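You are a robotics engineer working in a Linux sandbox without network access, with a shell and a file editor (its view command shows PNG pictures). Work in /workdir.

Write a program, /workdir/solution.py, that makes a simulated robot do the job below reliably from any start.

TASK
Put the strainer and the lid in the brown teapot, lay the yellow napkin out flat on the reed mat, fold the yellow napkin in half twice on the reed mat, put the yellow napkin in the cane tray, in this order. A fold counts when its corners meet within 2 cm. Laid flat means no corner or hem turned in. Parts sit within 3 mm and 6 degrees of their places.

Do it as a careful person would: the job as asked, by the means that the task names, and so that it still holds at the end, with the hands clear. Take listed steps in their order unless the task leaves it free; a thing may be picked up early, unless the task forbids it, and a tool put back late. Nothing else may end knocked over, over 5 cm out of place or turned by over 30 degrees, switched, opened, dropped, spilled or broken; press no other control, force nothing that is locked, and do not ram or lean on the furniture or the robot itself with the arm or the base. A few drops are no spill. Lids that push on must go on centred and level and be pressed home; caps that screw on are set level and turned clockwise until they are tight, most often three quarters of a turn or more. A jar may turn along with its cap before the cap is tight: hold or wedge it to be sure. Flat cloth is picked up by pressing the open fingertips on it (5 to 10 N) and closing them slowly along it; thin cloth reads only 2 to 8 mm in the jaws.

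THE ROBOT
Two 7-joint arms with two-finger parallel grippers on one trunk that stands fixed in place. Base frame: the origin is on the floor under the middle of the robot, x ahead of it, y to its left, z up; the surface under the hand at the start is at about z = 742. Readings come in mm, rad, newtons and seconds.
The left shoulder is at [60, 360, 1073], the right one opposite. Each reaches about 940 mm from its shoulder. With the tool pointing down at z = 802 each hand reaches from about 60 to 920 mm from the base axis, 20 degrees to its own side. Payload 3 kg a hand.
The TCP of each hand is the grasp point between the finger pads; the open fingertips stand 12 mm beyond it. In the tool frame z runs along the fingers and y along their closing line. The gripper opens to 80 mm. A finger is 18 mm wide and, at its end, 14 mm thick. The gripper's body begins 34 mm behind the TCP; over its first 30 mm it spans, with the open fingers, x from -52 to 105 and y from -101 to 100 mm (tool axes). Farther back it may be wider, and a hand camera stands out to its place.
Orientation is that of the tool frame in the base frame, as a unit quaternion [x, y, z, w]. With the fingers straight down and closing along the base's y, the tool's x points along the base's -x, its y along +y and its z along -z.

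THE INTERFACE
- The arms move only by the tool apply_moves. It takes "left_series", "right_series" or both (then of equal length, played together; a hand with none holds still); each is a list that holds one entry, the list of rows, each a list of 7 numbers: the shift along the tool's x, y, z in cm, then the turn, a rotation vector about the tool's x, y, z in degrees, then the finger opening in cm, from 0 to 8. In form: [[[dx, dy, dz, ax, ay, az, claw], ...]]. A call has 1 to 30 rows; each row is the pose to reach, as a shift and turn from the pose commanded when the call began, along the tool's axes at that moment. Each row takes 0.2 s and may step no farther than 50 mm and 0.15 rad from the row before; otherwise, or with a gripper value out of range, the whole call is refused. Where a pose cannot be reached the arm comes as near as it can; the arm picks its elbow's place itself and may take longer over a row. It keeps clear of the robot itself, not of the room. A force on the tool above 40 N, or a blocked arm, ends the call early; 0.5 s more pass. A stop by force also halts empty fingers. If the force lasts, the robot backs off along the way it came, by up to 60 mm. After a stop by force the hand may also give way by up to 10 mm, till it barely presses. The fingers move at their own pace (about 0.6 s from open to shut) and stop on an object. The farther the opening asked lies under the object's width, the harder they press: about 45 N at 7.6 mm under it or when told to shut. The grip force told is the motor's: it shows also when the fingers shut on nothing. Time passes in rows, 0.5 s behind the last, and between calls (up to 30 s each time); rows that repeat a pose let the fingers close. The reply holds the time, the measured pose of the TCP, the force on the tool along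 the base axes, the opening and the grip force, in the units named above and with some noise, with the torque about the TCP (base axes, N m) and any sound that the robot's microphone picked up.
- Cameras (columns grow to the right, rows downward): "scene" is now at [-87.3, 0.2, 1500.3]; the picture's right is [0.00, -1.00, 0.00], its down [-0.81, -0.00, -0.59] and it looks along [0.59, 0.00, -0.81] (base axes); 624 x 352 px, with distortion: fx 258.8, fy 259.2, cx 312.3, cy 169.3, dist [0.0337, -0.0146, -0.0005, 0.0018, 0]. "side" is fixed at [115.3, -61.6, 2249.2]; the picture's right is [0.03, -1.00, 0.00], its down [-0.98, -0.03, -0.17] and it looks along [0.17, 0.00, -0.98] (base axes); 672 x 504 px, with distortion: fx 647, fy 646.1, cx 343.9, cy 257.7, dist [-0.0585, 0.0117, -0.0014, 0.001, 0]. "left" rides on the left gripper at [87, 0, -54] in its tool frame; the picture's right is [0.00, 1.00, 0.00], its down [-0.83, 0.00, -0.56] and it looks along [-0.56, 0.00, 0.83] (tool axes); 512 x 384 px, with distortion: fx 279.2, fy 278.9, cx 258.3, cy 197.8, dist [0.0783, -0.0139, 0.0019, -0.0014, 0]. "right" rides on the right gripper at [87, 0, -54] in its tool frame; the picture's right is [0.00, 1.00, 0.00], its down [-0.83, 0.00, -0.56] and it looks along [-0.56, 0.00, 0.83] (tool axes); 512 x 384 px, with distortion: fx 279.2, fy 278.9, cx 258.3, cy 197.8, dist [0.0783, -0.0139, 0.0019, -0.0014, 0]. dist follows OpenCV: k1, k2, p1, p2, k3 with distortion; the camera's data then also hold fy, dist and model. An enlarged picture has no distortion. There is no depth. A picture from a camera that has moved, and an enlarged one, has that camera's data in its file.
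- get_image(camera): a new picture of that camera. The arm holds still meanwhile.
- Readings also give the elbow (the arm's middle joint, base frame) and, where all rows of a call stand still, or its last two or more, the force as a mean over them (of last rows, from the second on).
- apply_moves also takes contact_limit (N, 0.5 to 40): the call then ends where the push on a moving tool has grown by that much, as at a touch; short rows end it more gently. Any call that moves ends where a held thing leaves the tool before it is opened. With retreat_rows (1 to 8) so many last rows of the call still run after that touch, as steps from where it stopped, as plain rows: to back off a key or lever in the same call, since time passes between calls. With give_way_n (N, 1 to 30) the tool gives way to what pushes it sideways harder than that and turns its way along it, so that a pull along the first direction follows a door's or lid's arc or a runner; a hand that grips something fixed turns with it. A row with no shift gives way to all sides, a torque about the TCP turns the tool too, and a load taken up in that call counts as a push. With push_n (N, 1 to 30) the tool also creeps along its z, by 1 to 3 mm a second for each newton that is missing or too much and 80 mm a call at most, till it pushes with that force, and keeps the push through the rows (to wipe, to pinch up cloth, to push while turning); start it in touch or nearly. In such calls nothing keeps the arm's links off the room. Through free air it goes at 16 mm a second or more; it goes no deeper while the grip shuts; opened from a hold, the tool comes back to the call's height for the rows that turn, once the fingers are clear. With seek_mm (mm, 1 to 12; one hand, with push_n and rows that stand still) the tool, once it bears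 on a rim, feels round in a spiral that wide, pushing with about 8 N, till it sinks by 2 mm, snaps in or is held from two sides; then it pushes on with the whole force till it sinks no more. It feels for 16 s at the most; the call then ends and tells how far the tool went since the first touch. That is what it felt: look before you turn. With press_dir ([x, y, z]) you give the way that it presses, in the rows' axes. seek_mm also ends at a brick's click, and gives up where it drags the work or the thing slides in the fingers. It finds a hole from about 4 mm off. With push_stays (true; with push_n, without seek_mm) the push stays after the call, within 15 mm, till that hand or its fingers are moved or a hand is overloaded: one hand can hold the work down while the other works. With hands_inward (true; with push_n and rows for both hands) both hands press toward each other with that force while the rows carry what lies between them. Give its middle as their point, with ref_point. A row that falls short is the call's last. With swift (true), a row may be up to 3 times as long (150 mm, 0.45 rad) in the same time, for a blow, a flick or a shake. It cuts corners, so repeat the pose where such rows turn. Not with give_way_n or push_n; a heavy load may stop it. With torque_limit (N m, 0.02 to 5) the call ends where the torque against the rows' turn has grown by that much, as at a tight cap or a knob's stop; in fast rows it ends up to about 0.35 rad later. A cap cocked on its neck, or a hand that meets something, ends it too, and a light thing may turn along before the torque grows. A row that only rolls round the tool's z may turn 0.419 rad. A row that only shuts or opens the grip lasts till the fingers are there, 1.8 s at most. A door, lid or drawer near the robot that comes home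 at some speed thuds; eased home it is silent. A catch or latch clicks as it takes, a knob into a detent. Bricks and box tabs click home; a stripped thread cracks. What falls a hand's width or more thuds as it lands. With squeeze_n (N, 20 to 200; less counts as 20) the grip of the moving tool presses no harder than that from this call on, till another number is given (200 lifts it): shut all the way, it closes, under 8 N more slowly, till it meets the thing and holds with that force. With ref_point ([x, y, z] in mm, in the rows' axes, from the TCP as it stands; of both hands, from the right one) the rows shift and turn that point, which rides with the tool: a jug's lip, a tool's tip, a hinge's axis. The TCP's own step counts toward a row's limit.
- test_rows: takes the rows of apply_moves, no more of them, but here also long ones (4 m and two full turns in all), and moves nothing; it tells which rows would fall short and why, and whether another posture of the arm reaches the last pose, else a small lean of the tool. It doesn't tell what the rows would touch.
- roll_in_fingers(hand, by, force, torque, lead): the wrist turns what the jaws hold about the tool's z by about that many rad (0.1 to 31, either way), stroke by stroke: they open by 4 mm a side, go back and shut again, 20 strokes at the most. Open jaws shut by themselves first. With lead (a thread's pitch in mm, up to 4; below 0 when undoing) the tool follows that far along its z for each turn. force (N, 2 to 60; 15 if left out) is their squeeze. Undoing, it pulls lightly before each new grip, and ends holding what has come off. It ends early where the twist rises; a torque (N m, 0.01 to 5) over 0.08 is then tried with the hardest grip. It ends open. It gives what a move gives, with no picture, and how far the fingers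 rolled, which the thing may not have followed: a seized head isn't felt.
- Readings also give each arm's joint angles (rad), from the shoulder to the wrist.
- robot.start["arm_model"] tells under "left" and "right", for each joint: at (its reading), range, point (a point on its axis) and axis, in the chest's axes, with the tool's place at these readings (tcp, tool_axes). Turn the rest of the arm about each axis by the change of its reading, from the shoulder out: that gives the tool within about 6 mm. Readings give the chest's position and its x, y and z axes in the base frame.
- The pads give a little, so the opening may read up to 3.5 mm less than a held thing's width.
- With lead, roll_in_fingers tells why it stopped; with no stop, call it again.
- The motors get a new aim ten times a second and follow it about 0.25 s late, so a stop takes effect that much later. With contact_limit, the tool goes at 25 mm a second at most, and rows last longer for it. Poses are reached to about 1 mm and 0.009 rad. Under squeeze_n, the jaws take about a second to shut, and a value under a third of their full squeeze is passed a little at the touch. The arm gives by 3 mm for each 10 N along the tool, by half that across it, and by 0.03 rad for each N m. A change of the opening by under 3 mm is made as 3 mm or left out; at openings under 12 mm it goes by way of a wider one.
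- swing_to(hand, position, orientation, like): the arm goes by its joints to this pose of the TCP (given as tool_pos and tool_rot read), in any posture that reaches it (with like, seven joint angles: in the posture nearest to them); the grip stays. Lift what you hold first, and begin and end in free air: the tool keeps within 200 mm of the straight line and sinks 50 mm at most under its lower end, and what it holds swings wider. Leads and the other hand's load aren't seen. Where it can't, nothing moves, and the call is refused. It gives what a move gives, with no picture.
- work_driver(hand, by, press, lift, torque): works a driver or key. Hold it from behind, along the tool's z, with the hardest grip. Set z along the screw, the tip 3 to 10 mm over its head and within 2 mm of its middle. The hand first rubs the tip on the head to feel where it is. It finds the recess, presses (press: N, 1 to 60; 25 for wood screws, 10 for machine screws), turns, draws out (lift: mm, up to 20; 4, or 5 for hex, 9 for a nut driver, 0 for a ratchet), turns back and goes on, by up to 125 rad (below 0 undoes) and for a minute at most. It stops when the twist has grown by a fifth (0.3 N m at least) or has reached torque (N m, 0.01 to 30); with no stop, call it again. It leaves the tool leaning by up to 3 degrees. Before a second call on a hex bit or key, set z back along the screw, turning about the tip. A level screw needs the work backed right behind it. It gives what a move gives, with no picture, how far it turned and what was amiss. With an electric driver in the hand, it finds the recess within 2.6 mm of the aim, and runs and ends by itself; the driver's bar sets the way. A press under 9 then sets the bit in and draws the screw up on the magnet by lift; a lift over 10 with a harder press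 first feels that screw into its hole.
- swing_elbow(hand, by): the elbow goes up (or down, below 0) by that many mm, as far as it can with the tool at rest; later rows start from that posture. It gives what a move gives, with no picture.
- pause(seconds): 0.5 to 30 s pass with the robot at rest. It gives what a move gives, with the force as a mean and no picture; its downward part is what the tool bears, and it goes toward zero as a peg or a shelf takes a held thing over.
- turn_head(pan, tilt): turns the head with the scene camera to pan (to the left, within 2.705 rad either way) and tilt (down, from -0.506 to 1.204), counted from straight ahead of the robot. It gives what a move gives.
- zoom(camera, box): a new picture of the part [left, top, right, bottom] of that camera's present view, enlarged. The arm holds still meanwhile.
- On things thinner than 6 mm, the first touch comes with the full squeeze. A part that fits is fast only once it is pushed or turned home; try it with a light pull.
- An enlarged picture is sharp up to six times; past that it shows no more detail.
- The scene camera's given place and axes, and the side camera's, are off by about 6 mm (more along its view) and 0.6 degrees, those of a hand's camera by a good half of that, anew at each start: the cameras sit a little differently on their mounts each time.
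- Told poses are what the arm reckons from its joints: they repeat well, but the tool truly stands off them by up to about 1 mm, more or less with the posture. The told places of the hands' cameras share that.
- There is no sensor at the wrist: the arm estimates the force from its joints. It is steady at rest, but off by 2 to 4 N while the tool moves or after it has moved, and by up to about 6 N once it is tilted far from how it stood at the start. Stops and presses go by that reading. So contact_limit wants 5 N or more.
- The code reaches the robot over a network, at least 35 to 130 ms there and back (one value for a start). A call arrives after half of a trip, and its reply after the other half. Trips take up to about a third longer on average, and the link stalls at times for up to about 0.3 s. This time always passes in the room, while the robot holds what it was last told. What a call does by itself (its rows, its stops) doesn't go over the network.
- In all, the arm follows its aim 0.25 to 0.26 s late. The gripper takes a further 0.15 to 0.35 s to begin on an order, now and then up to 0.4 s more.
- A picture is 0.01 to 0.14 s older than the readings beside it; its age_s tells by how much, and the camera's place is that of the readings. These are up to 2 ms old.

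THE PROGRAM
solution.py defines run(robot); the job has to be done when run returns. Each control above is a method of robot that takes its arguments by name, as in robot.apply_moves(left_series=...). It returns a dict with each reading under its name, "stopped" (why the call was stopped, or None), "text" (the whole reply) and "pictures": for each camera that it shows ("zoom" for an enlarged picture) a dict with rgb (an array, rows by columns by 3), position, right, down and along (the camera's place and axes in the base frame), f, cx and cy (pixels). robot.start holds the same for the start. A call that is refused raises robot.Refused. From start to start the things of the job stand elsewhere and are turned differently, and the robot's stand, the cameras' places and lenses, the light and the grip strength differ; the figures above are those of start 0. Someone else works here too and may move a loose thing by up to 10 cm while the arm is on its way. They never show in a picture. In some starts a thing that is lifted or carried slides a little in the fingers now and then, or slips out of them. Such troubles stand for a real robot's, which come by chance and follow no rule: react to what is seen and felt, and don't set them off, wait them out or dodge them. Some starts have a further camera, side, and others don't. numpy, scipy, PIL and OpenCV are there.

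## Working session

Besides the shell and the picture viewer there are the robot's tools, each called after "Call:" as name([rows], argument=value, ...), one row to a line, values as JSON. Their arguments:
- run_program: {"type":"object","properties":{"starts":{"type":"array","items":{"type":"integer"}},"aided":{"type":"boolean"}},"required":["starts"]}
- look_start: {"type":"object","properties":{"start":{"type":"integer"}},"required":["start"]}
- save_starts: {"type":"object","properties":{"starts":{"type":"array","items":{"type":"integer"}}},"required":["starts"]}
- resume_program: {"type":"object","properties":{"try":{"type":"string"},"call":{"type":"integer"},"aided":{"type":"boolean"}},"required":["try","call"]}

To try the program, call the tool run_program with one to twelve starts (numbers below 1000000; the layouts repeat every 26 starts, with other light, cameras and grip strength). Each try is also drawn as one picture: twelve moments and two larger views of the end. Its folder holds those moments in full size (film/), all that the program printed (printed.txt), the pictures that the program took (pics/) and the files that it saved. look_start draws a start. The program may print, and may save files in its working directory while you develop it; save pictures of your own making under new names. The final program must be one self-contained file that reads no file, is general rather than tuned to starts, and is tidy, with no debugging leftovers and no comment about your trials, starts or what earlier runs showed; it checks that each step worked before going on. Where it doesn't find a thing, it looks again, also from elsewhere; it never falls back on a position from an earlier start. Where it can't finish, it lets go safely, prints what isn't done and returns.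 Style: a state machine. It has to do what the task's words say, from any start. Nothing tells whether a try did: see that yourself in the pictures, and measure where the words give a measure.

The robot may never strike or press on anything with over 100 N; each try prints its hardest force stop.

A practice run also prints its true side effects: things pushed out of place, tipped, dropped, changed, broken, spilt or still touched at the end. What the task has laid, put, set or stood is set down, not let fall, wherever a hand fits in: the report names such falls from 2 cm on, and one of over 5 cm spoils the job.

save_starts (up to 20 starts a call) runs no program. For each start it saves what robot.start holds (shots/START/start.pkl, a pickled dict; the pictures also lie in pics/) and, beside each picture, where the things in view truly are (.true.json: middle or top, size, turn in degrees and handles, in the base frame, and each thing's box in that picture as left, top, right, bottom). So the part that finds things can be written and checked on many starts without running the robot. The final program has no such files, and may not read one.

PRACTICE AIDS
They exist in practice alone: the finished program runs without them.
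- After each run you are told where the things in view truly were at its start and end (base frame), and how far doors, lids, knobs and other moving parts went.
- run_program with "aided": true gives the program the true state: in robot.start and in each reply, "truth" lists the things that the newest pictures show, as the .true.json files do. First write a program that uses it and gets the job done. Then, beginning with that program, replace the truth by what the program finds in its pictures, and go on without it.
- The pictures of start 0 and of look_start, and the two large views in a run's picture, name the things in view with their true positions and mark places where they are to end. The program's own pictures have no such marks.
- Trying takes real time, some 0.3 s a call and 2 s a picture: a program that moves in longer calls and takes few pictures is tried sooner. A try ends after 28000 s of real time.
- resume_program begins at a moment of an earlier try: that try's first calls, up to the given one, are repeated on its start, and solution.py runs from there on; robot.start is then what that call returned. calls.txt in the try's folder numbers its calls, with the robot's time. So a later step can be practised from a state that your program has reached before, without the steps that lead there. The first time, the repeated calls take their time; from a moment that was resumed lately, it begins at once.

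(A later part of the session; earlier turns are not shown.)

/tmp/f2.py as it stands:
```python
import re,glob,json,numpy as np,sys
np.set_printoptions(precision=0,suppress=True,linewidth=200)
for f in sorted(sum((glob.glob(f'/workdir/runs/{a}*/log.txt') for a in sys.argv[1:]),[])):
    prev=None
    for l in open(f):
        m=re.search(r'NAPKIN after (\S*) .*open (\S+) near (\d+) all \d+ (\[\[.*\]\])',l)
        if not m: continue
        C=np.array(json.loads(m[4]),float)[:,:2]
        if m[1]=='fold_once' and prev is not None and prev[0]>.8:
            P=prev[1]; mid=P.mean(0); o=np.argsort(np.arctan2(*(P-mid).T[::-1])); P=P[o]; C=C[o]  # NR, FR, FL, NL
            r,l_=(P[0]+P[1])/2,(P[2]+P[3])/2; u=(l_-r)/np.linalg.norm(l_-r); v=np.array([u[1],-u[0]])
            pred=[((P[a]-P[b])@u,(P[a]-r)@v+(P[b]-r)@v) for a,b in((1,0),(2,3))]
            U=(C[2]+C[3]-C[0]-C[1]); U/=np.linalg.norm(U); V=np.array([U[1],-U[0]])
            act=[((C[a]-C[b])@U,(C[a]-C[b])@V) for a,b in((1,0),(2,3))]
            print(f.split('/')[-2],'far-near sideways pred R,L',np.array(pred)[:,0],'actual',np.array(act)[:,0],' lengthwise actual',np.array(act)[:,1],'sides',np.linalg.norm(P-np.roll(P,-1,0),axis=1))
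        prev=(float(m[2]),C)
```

```bash
cd /workdir; python3 tools/stages.py 081 | sed -n '/fold_once/,/fold_again/p'; python3 tools/f2.py 081; grep -h "TRIAL" runs/081_start179/log.txt runs/081_start181/log.txt runs/081_start187/log.txt| cut -c1-150; for s in 179 181; do sed -n '/STATE check_stowed/,$p' runs/081_start$s/log.txt | cut -c1-210 | head -16; done
```

```text
fold_once
177 V o [2.0, 2.0] len (291,289,293,286) | R tip (-1,-2,-2) drag (-3,-6) sw (-1,2) err (8,2,3) | L tip (-1,12,-11) drag (1,-0) sw (-6,0) err (13,-4,12)
178 V o [1.8, 1.8] len (292,285,282,291) | R tip (-1,-11,-13) drag (2,2) sw (3,0) err (16,5,6) | L tip (0,6,-1) drag (2,0) sw (1,0) err (8,-15,13)
178 V o [1.8, 1.8] len (285,292,289,286) | R tip (-1,-15,-12) drag (-2,2) sw (2,1) err (0,-3,5) | L tip (-0,10,-13) drag (-0,3) sw (-1,-0) err (-4,-3,11)
179 V o [2.0, 2.0] len (296,288,296,282) | R tip (-0,-14,-13) drag (-6,-1) sw (2,1) err (9,-4,12) | L tip (-0,13,-13) drag (-0,-1) sw (-3,0) err (12,5,9)
180 V o [1.8, 1.6] len (289,291,294,289) | R tip (0,-8,-4) drag (1,1) sw (0,0) err (16,-3,-1) | L tip (-0,-0,-5) drag (-1,1) sw (-4,-1) err (15,-10,5)
180 V o [2.1, 2.1] len (290,284,288,288) | R tip (0,1,4) drag (-1,2) sw (0,2) err (-4,4,5) | L tip (-0,15,-11) drag (10,-0) sw (-1,-1) err (-3,3,1)
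181 V o [1.9, 1.9] len (290,285,283,283) | R tip (-0,-13,-12) drag (-1,-0) sw (0,0) err (-1,2,15) | L tip (0,6,-12) drag (-1,1) sw (3,-2) err (-7,5,9)
182 V o [2.2, 1.8] len (286,285,283,284) | R tip (0,-14,-3) drag (-0,2) sw (-3,-0) err (20,4,0) | L tip (-0,1,7) drag (4,2) sw (0,-2) err (13,-5,-1)
183 V o [1.7, 1.5] len (292,288,288,279) | R tip (-1,3,-13) drag (3,-2) sw (2,-0) err (7,5,7) | L tip (1,14,-1) drag (-2,3) sw (-2,-2) err (1,4,0)
185 V o [1.8, 2.1] len (287,286,286,296) | R tip (0,-15,-13) drag (1,-0) sw (-1,0) err (5,-0,9) | L tip (-0,-3,2) drag (3,-4) sw (-3,0) err (8,-6,0)
186 V o [2.2, 1.6] len (286,288,286,288) | R tip (-1,-12,-3) drag (-3,5) sw (-0,1) err (-1,-2,1) | L tip (0,13,-13) drag (1,1) sw (-3,2) err (1,-2,9)
187 V o [1.8, 2.1] len (288,289,292,297) | R tip (0,-14,-12) drag (4,4) sw (0,2) err (17,-5,7) | L tip (0,6,-2) drag (-4,1) sw (6,-0) err (23,-5,2)
187 V o [2.1, 2.2] len (279,287,290,293) | R tip (0,-7,-1) drag (-2,1) sw (11,-3) err (21,5,-1) | L tip (0,10,-12) drag (-3,-1) sw (-2,0) err (9,1,10)
188 V o [2.0, 1.7] len (287,292,291,281) | R tip (0,-9,-10) drag (2,1) sw (1,2) err (23,-4,6) | L tip (-0,15,-12) drag (1,1) sw (-3,0) err (11,5,10)
188 V o [2.0, 1.7] len (295,287,287,293) | R tip (1,-9,-12) drag (-5,-1) sw (-2,2) err (10,4,9) | L tip (1,15,-9) drag (-0,-2) sw (-0,-1) err (-3,-1,11)
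fold_again
081_178 R o (  2,  2) L (298) qn (  1,  4) qf ( -3, -7) | arc7 base (  4) v (-11,-31,-113) tip ( -2,-84) z (-13, -7) | open base (  4) v (-11,-22,-109) | done base (  2) v ( -5, -4,-102)
081_179 R o (  3,  3) L (300) qn (  1,  5) qf ( -7, -2) | arc7 base ( -3) v (  8,-13,-12) tip ( -1,  0) z ( -2,-12) | open base ( -3) v ( 10, 22, -1) | done base ( -6) v ( 10, 27, 15)
081_180 R o (  3,  2) L (297) qn (  0,  3) qf (  7, -2) | arc7 base (  2) v ( -6,-30,-29) tip ( -1,  0) z ( -2, -7) | open base ( -1) v ( -6,  1, -6) | done base ( -5) v ( -5, 12, -5)
081_181 R o (  2,  3) L (297) qn (  1, -1) qf ( -6, -4) | arc7 base (  7) v (  3,-18,-18) tip (  0, -0) z ( -1,-13) | open base (  5) v (  4, 18,-19) | done base (  3) v (  5, 25, 25)
081_185 R o (  2,  3) L (301) qn (  0,  1) qf (  3, -3) | arc7 base (  7) v ( -2,-27,-26) tip ( -2, -0) z ( -2,-11) | open base (  3) v ( -3, 12,-12) | done base (  1) v ( -3, 15,  7)
081_187 L o (  2,  2) L (300) qn (  2,  2) qf (  1, -3) | arc7 base (  0) v ( -1,-26,-26) tip (  0,  0) z (  0,-12) | open base (  1) v (  0,  9,-16) | done base ( -2) v ( -1, 15,-12)
081_188 R o (  2,  2) L (299) qn (  2,  6) qf ( -6, -1) | arc7 base ( -2) v (  5,-19,-114) tip ( -1,-95) z (-11,-14) | open base ( -1) v (  5,-19,-112) | done base ( -3) v (  6, 21,-110)
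[148 295s 782]    TRIAL 0 0 D True [[5.0, 5.0], [1.0, 1.0], [0.0, 0.0]] [2.0, 2.0]
[150 304s 819]    TRIAL 0 1 F True [[-3.0, 1.0], [-1.0, 1.0], [3.0, 2.0]] [2.0, 2.0]
[152 313s 853]    TRIAL 0 2 B True [[-4.0, 1.0], [-2.0, 1.0], [2.0, 2.0]] [2.0, 2.0]
[154 322s 890]    TRIAL 0 3 B True [[-5.0, 1.0], [-2.0, 1.0], [2.0, 2.0]] [2.0, 2.0]
[172 370s 1039]    TRIAL 1 0 F True [[2.5, 2.2], [-1.6, -0.3], [0.0, 0.0]] [2.6, 2.7]
[174 379s 1083]    TRIAL 1 1 B True [[-1.9, -1.4], [-1.1, -0.3], [3.1, 1.4]] [2.6, 2.7]
[176 387s 1136]    TRIAL 1 2 A True [[1.7, 1.4], [-1.1, 0.3], [3.1, 1.4]] [2.6, 2.7]
[178 397s 1188]    TRIAL 1 3 D True [[1.1, 0.0], [-1.9, 0.0], [4.4, 1.4]] [2.6, 2.7]
[180 406s 1235]    TRIAL 1 4 C True [[0.3, 0.8], [-1.4, -0.5], [5.3, 1.4]] [2.6, 2.7]
[182 415s 1279]    TRIAL 1 5 B True [[-4.2, -1.4], [-0.9, -0.3], [6.1, 1.4]] [2.6, 2.7]
[139 269s 707]    TRIAL 0 0 F True [[0.0, 3.0], [0.0, 0.2], [0.0, 0.0]] [1.9, 1.9]
[141 278s 747]    TRIAL 0 1 C True [[1.9, -0.1], [1.1, 1.0], [0.0, 3.0]] [1.9, 1.9]
[143 288s 783]    TRIAL 0 2 B True [[-0.1, 0.0], [1.0, 0.0], [1.0, 3.0]] [1.9, 1.9]
[145 297s 819]    TRIAL 0 3 B True [[0.0, 0.0], [0.0, 0.0], [0.9, 3.0]] [1.9, 1.9]
[164 348s 982]    TRIAL 1 0 D True [[4.7, 6.1], [1.8, -1.5], [0.0, 0.0]] [2.4, 2.7]
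[166 357s 1034]    TRIAL 1 1 A True [[6.9, 7.5], [1.6, -1.2], [2.8, 3.6]] [2.4, 2.7]
[168 366s 1088]    TRIAL 1 2 F True [[4.7, 5.8], [1.8, -0.1], [7.7, 6.7]] [2.4, 2.7]
[170 375s 1147]    TRIAL 1 3 C True [[2.8, 3.6], [0.6, 0.1], [9.1, 8.6]] [2.4, 2.7]
[172 384s 1198]    TRIAL 1 4 B True [[2.2, 3.6], [-0.2, 0.1], [9.1, 8.6]] [2.4, 2.7]
[174 393s 1248]    TRIAL 1 5 B True [[2.2, 3.6], [-0.2, 0.1], [9.1, 9.1]] [2.4, 2.7]
[141 261s 667]    TRIAL 0 0 C True [[3.0, 5.0], [1.0, -1.1], [0.0, 0.0]] [1.8, 2.1]
[143 270s 711]    TRIAL 0 1 B True [[0.0, 5.0], [0.0, -1.1], [2.0, 2.0]] [1.8, 2.1]
[145 279s 754]    TRIAL 0 2 D True [[3.0, 5.0], [-0.0, -0.1], [2.0, 3.0]] [1.8, 2.1]
[147 288s 786]    TRIAL 0 3 B True [[4.0, 0.0], [-0.1, 0.0], [3.0, 2.0]] [1.8, 2.1]
[218 456s 1216]    TRIAL 0 0 B True [[1.2, -1.9], [2.9, 1.1], [0.0, 0.0]] [2.1, 2.2]
[236 503s 1351]    TRIAL 1 0 F True [[1.4, 3.0], [-0.3, 0.8], [0.0, 0.0]] [2.2, 2.5]
[238 512s 1400]    TRIAL 1 1 B True [[1.1, 2.8], [-1.7, -0.5], [0.8, 2.2]] [2.2, 2.5]
[240 521s 1439]    TRIAL 1 2 C True [[0.0, 0.6], [0.0, -0.8], [1.4, 3.0]] [2.2, 2.5]
[242 530s 1493]    TRIAL 1 3 D True [[-0.8, 0.6], [-0.6, -0.8], [0.8, 3.0]] [2.2, 2.5]
[244 539s 1542]    TRIAL 1 4 A True [[0.6, 0.6], [-0.8, -0.8], [0.8, 3.0]] [2.2, 2.5]
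[246 548s 1588]    TRIAL 1 5 B True [[0.0, 1.4], [0.0, -0.3], [0.8, 2.5]] [2.2, 2.5]
[196 462s 1444] STATE check_stowed
[198 465s 1449] NAPKIN after stow area 26 box [146.5 161.6] flaws  open 0.26 near 22 all 25 [[569, -440, 748], [574, -442, 757], [559, -458, 761], [552, -441, 746]] 
[199 465s 1451]    gap 15.1 [146.5 161.6]
[199 465s 1451] DONE open 0.26 near 22 all 25 [[569, -440, 748], [574, -442, 757], [559, -458, 761], [552, -441, 746]]
[199 465s 1451] STATE start_over
[202 472s 1458]    press [(-1.1, 1.6)]
[203 473s 1459]    STOP stopped in row 1 (left hand): the force on the tool passed its limit at 40 N (the readings [17.3, 80.1]
[203 473s 1459]    move False {'left': (0.0, 0.0)}
[205 475s 1462]    lift True [(0.0, 20.0)] 
[205 475s 1462]    pinch False [(array([679.9, -57.8]), 30, 0, 0)] [0.0]
[207 478s 1464] STATE spread
[215 491s 1482] NAPKIN after start_over area 26 box [145.8 161. ] flaws  open 0.26 near 22 all 25 [[569, -440, 748], [574, -442, 757], [559, -458, 761], [552, -441, 746]] 
[215 491s 1482] STATE choose_hanging
[215 491s 1482] STATE drag
[218 497s 1493]    press [(1.4, 9.3)]
[221 502s 1525]    lift True [(2.2, 24.7)] 
[188 446s 1424] STATE check_stowed
[190 448s 1427] NAPKIN after stow area 27 box [150.7 165.7] flaws  open 0.26 near 8 all 35 [[656, -537, 758], [662, -565, 747], [655, -561, 747], [657, -531, 755]] 
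[191 448s 1429]    gap 8.4 [150.7 165.7]
[191 448s 1429] DONE open 0.26 near 8 all 35 [[656, -537, 758], [662, -565, 747], [655, -561, 747], [657, -531, 755]]
[191 448s 1429] STATE start_over
[194 456s 1434]    press [(-1.1, 0.3)]
[197 459s 1437]    lift True [(0.0, 31.9)] 
[197 459s 1437]    pinch False [(array([ 705.2, -109.1]), 28, 14, 0)] [0.0]
[199 462s 1439] STATE spread
[203 471s 1449]    SWING left True
[208 477s 1458] NAPKIN after start_over area 27 box [149.5 165.8] flaws  open 0.26 near 8 all 35 [[656, -537, 758], [662, -565, 747], [655, -561, 747], [657, -531, 755]] 
[208 477s 1458] STATE choose_hanging
[208 477s 1458] STATE drag
[211 483s 1470]    press [(1.3, 6.6)]
[214 488s 1506]    lift True [(1.9, 40.3)] 
[214 488s 1506]    pinch True [(array([ 548.7, -662.3]), 320, 0, 0)] [1.9]Traceback (most recent call last):
  File "/workdir/tools/stages.py", line 22, in <module>
    S=c['st']; C0=S['start']['C']; last=[k for k in S if k.startswith('arc')][-1]
                                        ~~~~~~~~~~~~~~~~~~~~~~~~~~~~~~~~~~~~~^^^^
IndexError: list index out of range
```

```bash
cd /workdir; grep -h "STAGE\|QUAD" runs/081_start183/log.txt | sed -n '/\[160 /,$p' | cut -c1-250 | head -40; cat tools/closes.py; ls runs/081_start183/v0{16,17,18,19,2}*
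```

```text
[160 306s 838]    QUAD [[349.9, 73.3], [598.8, -93.9], [674.5, 31.2], [434.2, 189.0]]
[160 306s 838]    STAGE start {"C": [[436.0, 190.0, 743.0], [669.0, 32.0, 753.0], [669.0, 23.0, 747.0], [439.0, 187.0, 743.0]], "L": [562.9, 50.8, 1084.8], "R": [599.3, -440.1, 960.1], "o": [79.4, 79.4]}
[164 318s 867]    STAGE done {"C": [[437.0, 190.0, 743.0], [665.0, 31.0, 754.0], [666.0, 22.0, 748.0], [441.0, 187.0, 743.0]], "L": [438.5, 168.3, 755.8], "R": [360.3, 67.8, 757.7], "o": [46.4, 46.5]}
[168 326s 879]    QUAD [[347.9, 76.1], [594.0, -95.2], [672.3, 28.1], [435.1, 190.2]]
[168 326s 879]    STAGE start {"C": [[436.0, 192.0, 743.0], [666.0, 31.0, 754.0], [666.0, 22.0, 748.0], [439.0, 188.0, 743.0]], "L": [564.3, 50.1, 1085.0], "R": [600.5, -439.2, 961.0], "o": [80.0, 80.0]}
[173 340s 930]    STAGE down {"C": [[474.0, 165.0, 765.0], [662.0, 28.0, 754.0], [662.0, 20.0, 748.0], [473.0, 164.0, 763.0]], "L": [465.2, 153.7, 776.2], "R": [389.4, 54.2, 777.8], "o": [8.6, 2.5]}
[174 346s 951]    STAGE open {"C": [[444.0, 189.0, 746.0], [661.0, 28.0, 755.0], [662.0, 20.0, 748.0], [450.0, 181.0, 743.0]], "L": [480.9, 142.4, 756.4], "R": [404.6, 44.6, 758.6], "o": [2.9, 3.2]}
[175 352s 972]    STAGE done {"C": [[435.0, 193.0, 743.0], [662.0, 23.0, 755.0], [663.0, 15.0, 748.0], [440.0, 187.0, 743.0]], "L": [452.2, 163.2, 800.5], "R": [375.3, 64.2, 802.3], "o": [73.5, 74.3]}
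[180 362s 984]    QUAD [[349.7, 74.6], [587.7, -100.2], [669.4, 20.1], [436.2, 192.3]]
[180 362s 984]    STAGE start {"C": [[435.0, 193.0, 743.0], [662.0, 23.0, 755.0], [663.0, 15.0, 748.0], [440.0, 187.0, 743.0]], "L": [561.8, 50.4, 1085.3], "R": [600.2, -440.3, 960.2], "o": [79.6, 80.0]}
[185 376s 1022]    STAGE down {"C": [[471.0, 165.0, 764.0], [658.0, 22.0, 754.0], [659.0, 13.0, 748.0], [470.0, 161.0, 762.0]], "L": [465.0, 153.1, 775.9], "R": [391.9, 51.4, 775.9], "o": [8.7, 2.9]}
[186 380s 1038]    STAGE open {"C": [[443.0, 187.0, 747.0], [657.0, 22.0, 755.0], [659.0, 13.0, 748.0], [450.0, 177.0, 743.0]], "L": [481.0, 142.0, 756.3], "R": [407.0, 40.7, 758.7], "o": [3.0, 3.6]}
[187 386s 1058]    STAGE done {"C": [[433.0, 193.0, 743.0], [660.0, 18.0, 755.0], [662.0, 9.0, 748.0], [439.0, 187.0, 743.0]], "L": [452.2, 163.3, 800.7], "R": [378.1, 61.9, 801.4], "o": [73.5, 73.9]}
[192 396s 1071]    QUAD [[353.8, 68.9], [583.1, -103.7], [668.4, 14.0], [435.3, 193.2]]
[192 396s 1071]    STAGE start {"C": [[433.0, 193.0, 743.0], [660.0, 18.0, 755.0], [662.0, 9.0, 748.0], [439.0, 187.0, 743.0]], "L": [560.0, 47.4, 1085.2], "R": [600.1, -439.9, 959.8], "o": [79.6, 80.0]}
[197 409s 1118]    STAGE down {"C": [[468.0, 167.0, 764.0], [655.0, 20.0, 755.0], [657.0, 11.0, 748.0], [466.0, 163.0, 763.0]], "L": [462.9, 153.9, 776.4], "R": [391.8, 44.5, 777.9], "o": [8.7, 0.0]}
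[198 414s 1135]    STAGE open {"C": [[442.0, 189.0, 747.0], [655.0, 20.0, 755.0], [657.0, 11.0, 748.0], [451.0, 180.0, 743.0]], "L": [478.7, 142.6, 756.4], "R": [407.0, 33.5, 758.8], "o": [3.4, 3.2]}
[199 419s 1157]    STAGE done {"C": [[435.0, 196.0, 743.0], [658.0, 15.0, 755.0], [660.0, 6.0, 748.0], [443.0, 189.0, 743.0]], "L": [450.7, 164.1, 801.1], "R": [378.7, 54.3, 802.3], "o": [74.1, 73.9]}
[203 427s 1168]    QUAD [[354.6, 73.5], [578.1, -104.1], [666.4, 11.5], [437.4, 196.1]]
[203 427s 1168]    STAGE start {"C": [[435.0, 196.0, 743.0], [658.0, 15.0, 755.0], [660.0, 6.0, 748.0], [443.0, 189.0, 743.0]], "L": [559.7, 45.2, 1085.4], "R": [599.8, -440.4, 959.5], "o": [80.0, 80.0]}
[208 440s 1210]    STAGE down {"C": [[469.0, 168.0, 765.0], [652.0, 18.0, 755.0], [654.0, 8.0, 748.0], [468.0, 166.0, 763.0]], "L": [464.0, 155.5, 776.1], "R": [392.5, 47.8, 778.0], "o": [8.7, 0.0]}
[209 445s 1227]    STAGE open {"C": [[444.0, 190.0, 744.0], [652.0, 18.0, 755.0], [654.0, 8.0, 748.0], [451.0, 183.0, 743.0]], "L": [479.9, 143.8, 756.6], "R": [406.4, 37.1, 759.0], "o": [3.2, 3.4]}
[210 450s 1247]    STAGE done {"C": [[436.0, 199.0, 743.0], [655.0, 13.0, 755.0], [657.0, 3.0, 749.0], [444.0, 192.0, 743.0]], "L": [451.7, 166.0, 801.1], "R": [379.3, 58.2, 802.7], "o": [73.7, 73.9]}
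[214 457s 1255]    QUAD [[354.1, 78.2], [572.7, -105.4], [663.9, 9.3], [438.3, 198.3]]
[214 457s 1255]    STAGE start {"C": [[436.0, 199.0, 743.0], [655.0, 13.0, 755.0], [657.0, 3.0, 749.0], [444.0, 192.0, 743.0]], "L": [558.0, 46.8, 1085.5], "R": [599.6, -440.6, 959.9], "o": [79.8, 80.0]}
[218 468s 1279]    STAGE done {"C": [[437.0, 198.0, 743.0], [650.0, 15.0, 754.0], [651.0, 4.0, 748.0], [445.0, 192.0, 743.0]], "L": [444.4, 176.5, 755.7], "R": [368.9, 71.2, 758.2], "o": [49.0, 48.8]}
[222 476s 1293]    QUAD [[352.9, 78.9], [564.6, -103.1], [656.9, 11.3], [440.9, 197.5]]
[222 476s 1293]    STAGE start {"C": [[437.0, 199.0, 743.0], [650.0, 15.0, 754.0], [651.0, 4.0, 748.0], [444.0, 193.0, 743.0]], "L": [556.1, 47.8, 1085.3], "R": [600.4, -440.6, 958.0], "o": [80.0, 80.0]}
[227 490s 1335]    STAGE down {"C": [[473.0, 165.0, 770.0], [645.0, 14.0, 754.0], [647.0, 3.0, 748.0], [474.0, 166.0, 763.0]], "L": [467.5, 156.3, 776.3], "R": [391.3, 52.7, 778.0], "o": [2.9, 0.0]}
[228 495s 1350]    STAGE open {"C": [[451.0, 188.0, 743.0], [645.0, 14.0, 754.0], [647.0, 3.0, 748.0], [454.0, 188.0, 743.0]], "L": [481.4, 143.9, 756.5], "R": [405.6, 41.1, 759.1], "o": [3.6, 4.0]}
[229 500s 1369]    STAGE done {"C": [[440.0, 201.0, 742.0], [647.0, 7.0, 754.0], [649.0, -4.0, 749.0], [449.0, 197.0, 743.0]], "L": [455.0, 167.4, 800.7], "R": [378.4, 63.7, 802.6], "o": [74.3, 73.9]}
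[233 507s 1380]    QUAD [[351.1, 87.2], [557.6, -105.7], [655.6, 3.4], [445.0, 200.5]]
[233 507s 1380]    STAGE start {"C": [[440.0, 201.0, 742.0], [647.0, 7.0, 754.0], [649.0, -4.0, 749.0], [449.0, 197.0, 743.0]], "L": [552.0, 49.0, 1085.3], "R": [601.0, -440.8, 958.0], "o": [80.0, 80.0]}
[238 522s 1425]    STAGE down {"C": [[476.0, 168.0, 765.0], [642.0, 10.0, 753.0], [644.0, -4.0, 748.0], [475.0, 170.0, 761.0]], "L": [471.8, 157.7, 776.8], "R": [390.2, 57.6, 778.2], "o": [8.7, 0.0]}
[239 527s 1444]    STAGE open {"C": [[459.0, 187.0, 743.0], [642.0, 10.0, 753.0], [644.0, -4.0, 748.0], [466.0, 185.0, 743.0]], "L": [483.7, 145.9, 756.6], "R": [402.2, 47.3, 758.3], "o": [3.2, 4.0]}
[240 532s 1463]    STAGE done {"C": [[449.0, 202.0, 742.0], [643.0, 0.0, 753.0], [644.0, -13.0, 748.0], [460.0, 197.0, 743.0]], "L": [457.2, 171.3, 801.0], "R": [376.8, 71.2, 802.6], "o": [74.1, 73.7]}
import sys; sys.path.insert(0,'/workdir/tools')
from common import *
ns=allns()
# closes.py cols width half RUNGLOB did1,did2 : plans of the close pictures, true corners marked
cols,w,half=map(int,sys.argv[1:4]); ims=[]
for run in sys.argv[4].split(','):
  for r in sorted(glob.glob(f'/workdir/runs/{run}')):
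    last=None
    for f in sorted(glob.glob(r+'/v*close.pkl')):
        d=ld(ns,f)
        if d['did'] not in sys.argv[5].split(','): continue
        Cn=np.array(d['truth']['yellow napkin']['own_corners'],float)
        p=ns['Plan'](d['v'],d['c'],half,746,2*half/w); im=bgr(p.rgb*1.0)
        for k,c in enumerate(Cn):
            ray=c-d['v'].position; q=d['v'].position+ray*(746-d['v'].position[2])/ray[2]
            u=p.pixels(q).astype(int); cv2.circle(im,tuple(map(int,u)),2,[(0,0,255),(0,160,0),(255,0,0),(255,0,255)][k],-1)
        im=np.ascontiguousarray(im[::-1,::-1]); label(im,r.split('start')[-1]+' '+d['did'][-5:]+str([round(c[2]-742) for c in Cn])+f" {np.linalg.norm(Cn[:,None]-Cn,axis=-1).max():.0f}"); ims.append(im)
sheet(ims,cols)
runs/081_start183/v0160_check_fold_close.pkl
runs/081_start183/v0167_check_fold_napkin.pkl
runs/081_start183/v0168_check_fold_close.pkl
runs/081_start183/v0172_fold_again_left.pkl
runs/081_start183/v0179_check_fold_napkin.pkl
runs/081_start183/v0180_check_fold_close.pkl
runs/081_start183/v0184_fold_again_left.pkl
runs/081_start183/v0191_check_fold_napkin.pkl
runs/081_start183/v0192_check_fold_close.pkl
runs/081_start183/v0196_fold_again_left.pkl
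runs/081_start183/v0202_check_fold_napkin.pkl
runs/081_start183/v0203_check_fold_close.pkl
runs/081_start183/v0207_fold_again_left.pkl
runs/081_start183/v0213_check_fold_napkin.pkl
runs/081_start183/v0214_check_fold_close.pkl
runs/081_start183/v0221_check_fold_napkin.pkl
runs/081_start183/v0222_check_fold_close.pkl
runs/081_start183/v0226_fold_again_left.pkl
runs/081_start183/v0232_check_fold_napkin.pkl
runs/081_start183/v0233_check_fold_close.pkl
runs/081_start183/v0237_fold_again_left.pkl
runs/081_start183/v0243_check_fold_napkin.pkl
runs/081_start183/v0244_check_fold_close.pkl
runs/081_start183/v0256_spread_napkin.pkl
runs/081_start183/v0269_spread_napkin.pkl
runs/081_start183/v0281_spread_napkin.pkl
```

```bash
cd /workdir; ls dev tools; wc -l dev/*.py; cat tools/mk.sh
```

```text
dev:
base0.py
d_draw.py
d_job.py
d_log.py
d_resume.py
d_trace.py
e1.py
e2.py
e3.py
e4.py
e5.py
e6.py
p_cloth.py
p_core.py
p_eyes.py
p_fold.py
p_head.py
p_job.py
p_outline.py
p_shapes.py
p_teapot.py
queue.txt
t1.py
x1.py
x2.py
x3.py
x4.py
x5.py
x_again.py
x_arc.py
x_exp.py
x_film.py
x_lab.py
x_lab2.py
x_lab3.py
x_until.py
x_var.py

tools:
b.sh
big.py
closes.py
common.py
corn2.py
corners.py
cz.py
drawn.py
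ex.py
f2.py
f3.py
fake.py
flaws.py
flawstat.py
folds.py
hand.py
layers.py
lifts.py
mk.sh
mont.py
naps.py
ov2.py
overview.py
plans.py
preflat.py
probe.py
quaderr.py
reach.py
rows.py
seq.py
smoke.py
snaps.py
spread.py
stages.py
strip.py
sub.py
tagged.py
trials.py
    77 dev/base0.py
    14 dev/d_draw.py
   182 dev/d_job.py
    36 dev/d_log.py
    21 dev/d_resume.py
   110 dev/d_trace.py
    24 dev/e1.py
    21 dev/e2.py
    99 dev/e3.py
    23 dev/e4.py
   120 dev/e5.py
   205 dev/e6.py
   387 dev/p_cloth.py
   302 dev/p_core.py
   171 dev/p_eyes.py
   246 dev/p_fold.py
     4 dev/p_head.py
    63 dev/p_job.py
   211 dev/p_outline.py
   115 dev/p_shapes.py
   175 dev/p_teapot.py
    51 dev/t1.py
    21 dev/x1.py
    26 dev/x2.py
    24 dev/x3.py
    24 dev/x4.py
    33 dev/x5.py
     1 dev/x_again.py
    31 dev/x_arc.py
   122 dev/x_exp.py
    25 dev/x_film.py
   149 dev/x_lab.py
   117 dev/x_lab2.py
    73 dev/x_lab3.py
     1 dev/x_until.py
     2 dev/x_var.py
  3306 total
#!/bin/bash
# mk.sh            clean build;   mk.sh LIMIT [extra.py]   development build
cd /workdir/dev; cat p_head.py p_core.py p_shapes.py p_outline.py p_eyes.py p_teapot.py p_cloth.py p_fold.py p_job.py > ../solution.py
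if [ -n "$1" ]; then cat d_trace.py >> ../solution.py; echo "LIMIT=$1" >> ../solution.py; fi
if [ -n "$2" ]; then cat $2 >> ../solution.py; fi
python3 -m py_compile ../solution.py && wc -l ../solution.py
```

```bash
cd /workdir; cat dev/p_head.py dev/p_core.py dev/p_job.py
```

```text
"""Puts the strainer and the lid in the teapot, lays the napkin out flat, folds it twice and stows it in the tray.

Lengths are in mm and angles in degrees, in the robot's base frame. Job at the end of the file is the state machine.
"""
import copy
from collections import Counter, namedtuple
from itertools import product

import cv2
import numpy as np
from scipy.ndimage import gaussian_filter1d, maximum_filter1d, median_filter
from scipy.optimize import least_squares
from scipy.spatial.transform import Rotation

HANDS = ("left", "right")
SIDE = {"left": 1.0, "right": -1.0}
UP = np.array([0.0, 0.0, 1.0])
FINGERS_DOWN = np.diag([-1.0, 1.0, -1.0])
FINGERTIP = 12.0          # mm from the TCP to the end of the fingers
FINGER_WIDTH = 18.0
WRIST_BACK, WRIST_SIDE = 207.0, 88.0
ARM_SPAN = 702.0          # shoulder to wrist, a little short of the stretched arm
SAFE_HEIGHT = 890.0       # the fingers pass over everything on the table

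# A stop on a hand's way. None keeps a value; step is the length of a row in mm.
To = namedtuple("To", "position rotation claw step", defaults=(None, None, None, 45.0))


# ---------------------------------------------------------------- geometry

def unit(v):
    v = np.asarray(v, float)
    return v / max(np.linalg.norm(v), 1e-9)


def dist(a, b):
    return float(np.linalg.norm(np.asarray(a, float) - np.asarray(b, float)))


def heading(v):
    return float(np.degrees(np.arctan2(v[1], v[0])))


def along(degrees):
    return np.array([np.cos(np.radians(degrees)), np.sin(np.radians(degrees))])


def wrap(degrees):
    return (degrees + 180.0) % 360.0 - 180.0


def across(v):
    """The plane vector turned a quarter to the left."""
    return np.array([-v[1], v[0]], float)


def at(xy, z):
    return np.array([xy[0], xy[1], z], float)


def turn(axis, degrees):
    return Rotation.from_rotvec(unit(axis) * np.radians(degrees)).as_matrix()


def tool(yaw, tilt=0.0):
    """Fingers down, the camera behind them as seen along yaw; tilt swings the fingers toward yaw."""
    return turn(UP, yaw) @ turn([0, -1, 0], tilt) @ FINGERS_DOWN


def fingertip_drop(rotation, claw):
    """How far the lowest edge of the fingertips lies under the TCP."""
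    return float(np.abs(rotation[2]) @ [FINGER_WIDTH / 2, claw / 2 + 7, FINGERTIP])


def other(hand):
    return HANDS[hand == "left"]


def yaw_of(rotation):
    q = Rotation.from_matrix(rotation @ FINGERS_DOWN).as_quat()
    return wrap(2 * np.degrees(np.arctan2(q[2], q[3])))


# ---------------------------------------------------------------- arms

class Arms:
    """Moves the two hands through poses given in the base frame."""

    def __init__(self, robot):
        self.robot = robot
        self.reading = dict(robot.start)
        self.aim = {h: self.pose(h) for h in HANDS}
        self.claw = {h: min(self.opening(h), 80.0) if self.grip(h) < 3 else 0.0 for h in HANDS}
        chest = np.array(robot.start["chest position"])
        self.shoulder = {h: chest + robot.start["arm_model"][h]["point"][0] for h in HANDS}

    def pose(self, hand):
        return (np.array(self.reading[hand + "_tool_pos"], float),
                Rotation.from_quat(self.reading[hand + "_tool_rot"]).as_matrix())

    def opening(self, hand):
        return self.reading[hand + "_opening"]

    def grip(self, hand):
        return self.reading[hand + "_grasp_force"]

    def force(self, hand):
        return np.array(self.reading[hand + "_ft_force"], float)

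    def call(self, name, **arguments):
        reply = getattr(self.robot, name)(**arguments)
        self.reading.update(reply)
        return reply

    def bearing(self, hand, point):
        return heading(np.asarray(point)[:2] - self.shoulder[hand][:2])

    def spare(self, hand, position, rotation):
        """How many mm of reach the arm has left at this pose."""
        axis = rotation[:, 2]
        d = position - WRIST_BACK * axis - self.shoulder[hand]
        lengthwise = d @ axis
        return ARM_SPAN - np.hypot(lengthwise, np.linalg.norm(d - lengthwise * axis) - WRIST_SIDE)

    def leaned(self, hand, position, rotation, stretch=0.0):
        """The rotation, with the fingers swung outward as far as it takes to reach the position."""
        hinge = at(-across(along(self.bearing(hand, position))), 0)
        options = [turn(hinge, a) @ rotation for a in range(0, 61, 3)]
        spare = [self.spare(hand, position, r) + stretch for r in options]
        return next((r for r, s in zip(options, spare) if s >= 0), options[int(np.argmax(spare))])

    def roll(self, hand, position, yaw):
        """How far the wrist is rolled from the middle of its range."""
        return wrap(yaw - self.bearing(hand, position) + 45 * SIDE[hand])

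    def rows(self, hand, poses):
        p0, r0 = self.aim[hand]
        return [[float(v) for v in (*(r0.T @ (p - p0) / 10),
                                    *Rotation.from_matrix(r0.T @ r).as_rotvec(degrees=True), claw / 10)]
                for p, r, claw in poses]

    def unwound(self, hand, position, rotation):
        """A pose as six numbers that blend without taking the wrist through its end stop."""
        yaw = yaw_of(rotation)
        lean = Rotation.from_matrix(turn(UP, -yaw) @ rotation @ FINGERS_DOWN).as_rotvec(degrees=True)
        yaw = self.roll(hand, position, yaw) + self.bearing(hand, position) - 45 * SIDE[hand]
        return np.r_[position, yaw, lean[:2]]

    def trace(self, ways):
        """Cuts the ways of the hands into rows of equal number."""
        now = {h: To(*self.aim[h], self.claw[h]) for h in ways}
        poses = {h: [] for h in ways}
        for k in range(max(map(len, ways.values()))):
            ends, count = {}, 1
            for h, way in ways.items():
                goal = To(*(old if new is None else new for old, new in zip(now[h], way[min(k, len(way) - 1)])))
                ends[h] = self.unwound(h, *now[h][:2]), self.unwound(h, *goal[:2])
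                change = ends[h][1] - ends[h][0]
                count = max(count, int(np.ceil(np.linalg.norm(change[:3]) / goal.step)),
                            int(np.ceil((abs(change[3]) + np.linalg.norm(change[4:])) / 8.4)))
                now[h] = goal
            for h in ways:
                for v in np.linspace(*ends[h], count + 1)[1:]:
                    lean = Rotation.from_rotvec([v[4], v[5], 0], degrees=True).as_matrix()
                    poses[h].append((v[:3], turn(UP, v[3]) @ lean @ FINGERS_DOWN, now[h].claw))
        return poses

    def move(self, ways, rest=0, lead=False, **options):
        """Plays the ways together. True if every hand got to the end of its way.

        The fingers answer later than the arm; with lead they get their orders a row early.
        """
        poses = {h: p + p[-1:] * rest for h, p in self.trace(ways).items()}
        if lead:
            poses = {h: [(*now[:2], then[2]) for now, then in zip(p, p[1:] + p[-1:])] for h, p in poses.items()}
        for first in range(0, len(next(iter(poses.values()))), 30):
            part = {h: p[first:first + 30] for h, p in poses.items()}
            reply = self.call("apply_moves", **{h + "_series": [self.rows(h, p)] for h, p in part.items()}, **options)
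            arrived = not reply["stopped"]
            for h, p in part.items():
                position, rotation, self.claw[h] = p[-1]
                off = dist(self.pose(h)[0], position) > 12 or \
                    Rotation.from_matrix(rotation.T @ self.pose(h)[1]).magnitude() > 0.06
                self.aim[h] = self.pose(h) if reply["stopped"] or off else (position, rotation)
                arrived &= not off
            if not arrived:
                return False
        return True

    def clear(self, ways):
        """True if the hands can go these ways without falling short."""
        series = {}
        for h, poses in self.trace(ways).items():
            picked = np.linspace(len(poses) - 1, 0, min(len(poses), 30)).round().astype(int)[::-1]
            series[h + "_series"] = [self.rows(h, [poses[k] for k in picked])]
        try:
            return not any("fall short" in key for key in self.robot.test_rows(**series))
        except self.robot.Refused:
            return False

    def swing(self, hand, position, rotation, **options):
        try:
            self.call("swing_to", hand=hand, position=position.tolist(),
                      orientation=Rotation.from_matrix(rotation).as_quat().tolist(), **options)
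        except self.robot.Refused:
            return False
        self.aim[hand] = self.pose(hand)
        return True

    def unwind(self, hand):
        """Brings a twisted upper arm back into the plane of the arm, with the tool left where it is."""
        joints = [float(j) for j in self.reading[hand + "_joint angles"]]
        if abs(joints[2]) > 0.55 and self.aim[hand][0][2] > SAFE_HEIGHT + 30:
            joints[0] = -SIDE[hand] * float(np.radians(self.bearing(hand, self.aim[hand][0])))
            joints[2] = joints[4] = 0.0
            self.swing(hand, *self.aim[hand], like=joints)

    def travel(self, goals):
        """Lifts the hands off the work and apart, and takes them to their goals in free air."""
        gap = (self.aim["left"][0] - self.aim["right"][0])[:2]
        apart = at(unit(gap), 0) * max(340 - np.linalg.norm(gap), 0) / 2
        goals = {h: goal._replace(rotation=self.aim[h][1]) if goal.rotation is None else goal for h, goal in goals.items()}
        ways = {h: [To(self.raised(h, 790), step=30), To(self.raised(h, SAFE_HEIGHT) + SIDE[h] * apart), goal]
                for h, goal in goals.items()}
        arrived = self.move(ways, rest=1)
        for hand in sorted(goals, key=lambda h: -SIDE[h] * goals[h].position[1]):
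            self.unwind(hand)
            if not (arrived or self.move({hand: [To(self.raised(hand, SAFE_HEIGHT + 50)), goals[hand]]}, rest=1)):
                self.swing(hand, *goals[hand][:2])
        return all(dist(self.aim[h][0], goal.position) < 10 for h, goal in goals.items())

    def settle(self, hand):
        """Takes up what the hand is off its aim."""
        self.move({hand: [To(2 * self.aim[hand][0] - self.pose(hand)[0])]})

    def shifted(self, hand, by):
        return self.aim[hand][0] + np.asarray(by, float)

    def raised(self, hand, z):
        """Straight above the hand, no lower than z."""
        return at(self.aim[hand][0], max(self.aim[hand][0][2], z))


# ---------------------------------------------------------------- cameras

class View:
    """A picture with its camera."""

    def __init__(self, picture, gain=1.0):
        self.rgb = np.ascontiguousarray(picture["rgb"] * gain, np.float32)
        self.position = np.array(picture["position"], float)
        self.axes = np.array([picture[k] for k in ("right", "down", "along")], float)
        self.focal = np.array([picture["f"], picture.get("fy", picture["f"])], float)
        self.centre = np.array([picture["cx"], picture["cy"]], float)
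        self.distortion = np.array(picture.get("dist", np.zeros(5)), float)
        self.size = np.array(self.rgb.shape[1::-1], float)

    def remounted(self, error):
        """The same view from a camera that is shifted (mm) and turned (degrees) along its own axes."""
        view = copy.copy(self)
        view.position = self.position + error[:3] @ self.axes
        view.axes = Rotation.from_rotvec(error[3:], degrees=True).as_matrix() @ self.axes
        return view

    def pixels(self, points):
        local = (np.asarray(points, float) - self.position) @ self.axes.T
        depth = np.maximum(local[..., 2], 1e-3)
        x, y = np.clip(local[..., 0] / depth, -2, 2), np.clip(local[..., 1] / depth, -2, 2)
        k1, k2, p1, p2, k3 = self.distortion
        r = np.minimum(x * x + y * y, 3.0)
        gain = 1 + r * (k1 + r * (k2 + r * k3))
        return np.stack([x * gain + 2 * p1 * x * y + p2 * (r + 2 * x * x),
                         y * gain + 2 * p2 * x * y + p1 * (r + 2 * y * y)], -1) * self.focal + self.centre

    def rays(self, pixels):
        flat = (np.asarray(pixels, float).reshape(-1, 2) - self.centre) / self.focal
        flat = cv2.undistortPoints(flat[:, None], np.eye(3), self.distortion)[:, 0]
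        return np.c_[flat, np.ones(len(flat))] @ self.axes

    def on_plane(self, pixels, z):
        rays = self.rays(pixels)
        return self.position[:2] + rays[:, :2] * ((z - self.position[2]) / rays[:, 2])[:, None]


class Plan:
    """A view drawn onto a level plane: rows run along the base's x, columns along its y."""

    def __init__(self, view, middle, half, z, scale=1.0):
        self.origin = np.asarray(middle, float)[:2] - half
        self.scale, self.eye = scale, view.position - z * UP
        count = np.ceil(2 * np.broadcast_to(half, 2) / scale).astype(int)
        grid = np.stack(np.meshgrid(np.arange(count[0]), np.arange(count[1]), indexing="ij"), -1)
        self.grid = self.origin + grid * scale
        uv = view.pixels(np.dstack([self.grid, np.full(count, z)])).astype(np.float32)
        self.seen = ((uv > 1) & (uv < view.size - 2)).all(-1)
        self.rgb = cv2.remap(view.rgb, uv[..., 0], uv[..., 1], cv2.INTER_LINEAR)

    def points(self, pixels):
        return self.origin + np.asarray(pixels, float)[..., ::-1] * self.scale

    def lifted(self, point, height):
        """Where a thing truly is that shows at this point but stands this high over the plane."""
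        return point + (self.eye[:2] - point) * height / self.eye[2]

    def pixels(self, points):
        return ((np.asarray(points, float)[..., :2] - self.origin) / self.scale)[..., ::-1]


# ---------------------------------------------------------------- the job

class Job(TeapotStates, SpreadStates, FoldStates):
    """Each state is a method that does one step and returns the next state, or None at the end."""

    STEPS = ("put the strainer in the teapot", "put the lid on the teapot", "lay the napkin out flat",
             "fold the napkin in half twice", "put the napkin in the tray")
    PATIENCE = 2000.0  # seconds

    def __init__(self, robot):
        self.arms = Arms(robot)
        self.eyes = Eyes(self.arms)
        self.table = Table(self.arms, self.eyes)
        self.chance = np.random.default_rng(0)
        self.tries, self.steps_done = Counter(), 0
        self.part, self.spot, self.foot, self.hand, self.clutter = STRAINER, None, None, None, {}
        self.napkin, self.napkin_at, self.plan = None, None, None
        self.held, self.stalls, self.widest, self.misses = [], 0, 0.0, 0
        self.quad, self.flaw, self.worst, self.cures = None, None, 0, np.zeros(8, int)
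        self.deeper = 0
        self.creases = []  # for each fold made, the way from the napkin's middle to the crease

    def count(self, what, limit):
        self.tries[what] += 1
        if self.tries[what] > limit or self.arms.reading["t"] > self.PATIENCE:
            raise Stuck(f"{what} did not work")

    def done(self, step):
        self.steps_done = self.STEPS.index(step) + 1

    def undo(self, step):
        self.steps_done = self.STEPS.index(step)

    def survey(self):
        self.table.find_mat()
        self.table.find_tray()
        return self.find_part

    def withdraw(self):
        """Sets down what a hand may still have and takes both hands away."""
        for hand in HANDS:
            if self.arms.claw[hand] == 0:
                if self.arms.opening(hand) > 0.8:
                    self.arms.move({hand: [To(at(self.arms.aim[hand][0], MAT_Z + 20), step=5)]}, contact_limit=5)
                self.arms.move({hand: [To(claw=80.0), To()]})
        self.arms.travel({hand: self.eyes.parked(hand, (0, 0)) for hand in HANDS})

    def work(self):
        state = self.survey
        try:
            while state:
                state = state()
        except (Stuck, self.arms.robot.Refused) as trouble:
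            print(f"Stopped: {trouble}.")
        self.withdraw()
        left = self.STEPS[self.steps_done:]
        print("Not done: " + "; ".join(left) + "." if left else "All steps are done.")


def run(robot):
    Job(robot).work()
```

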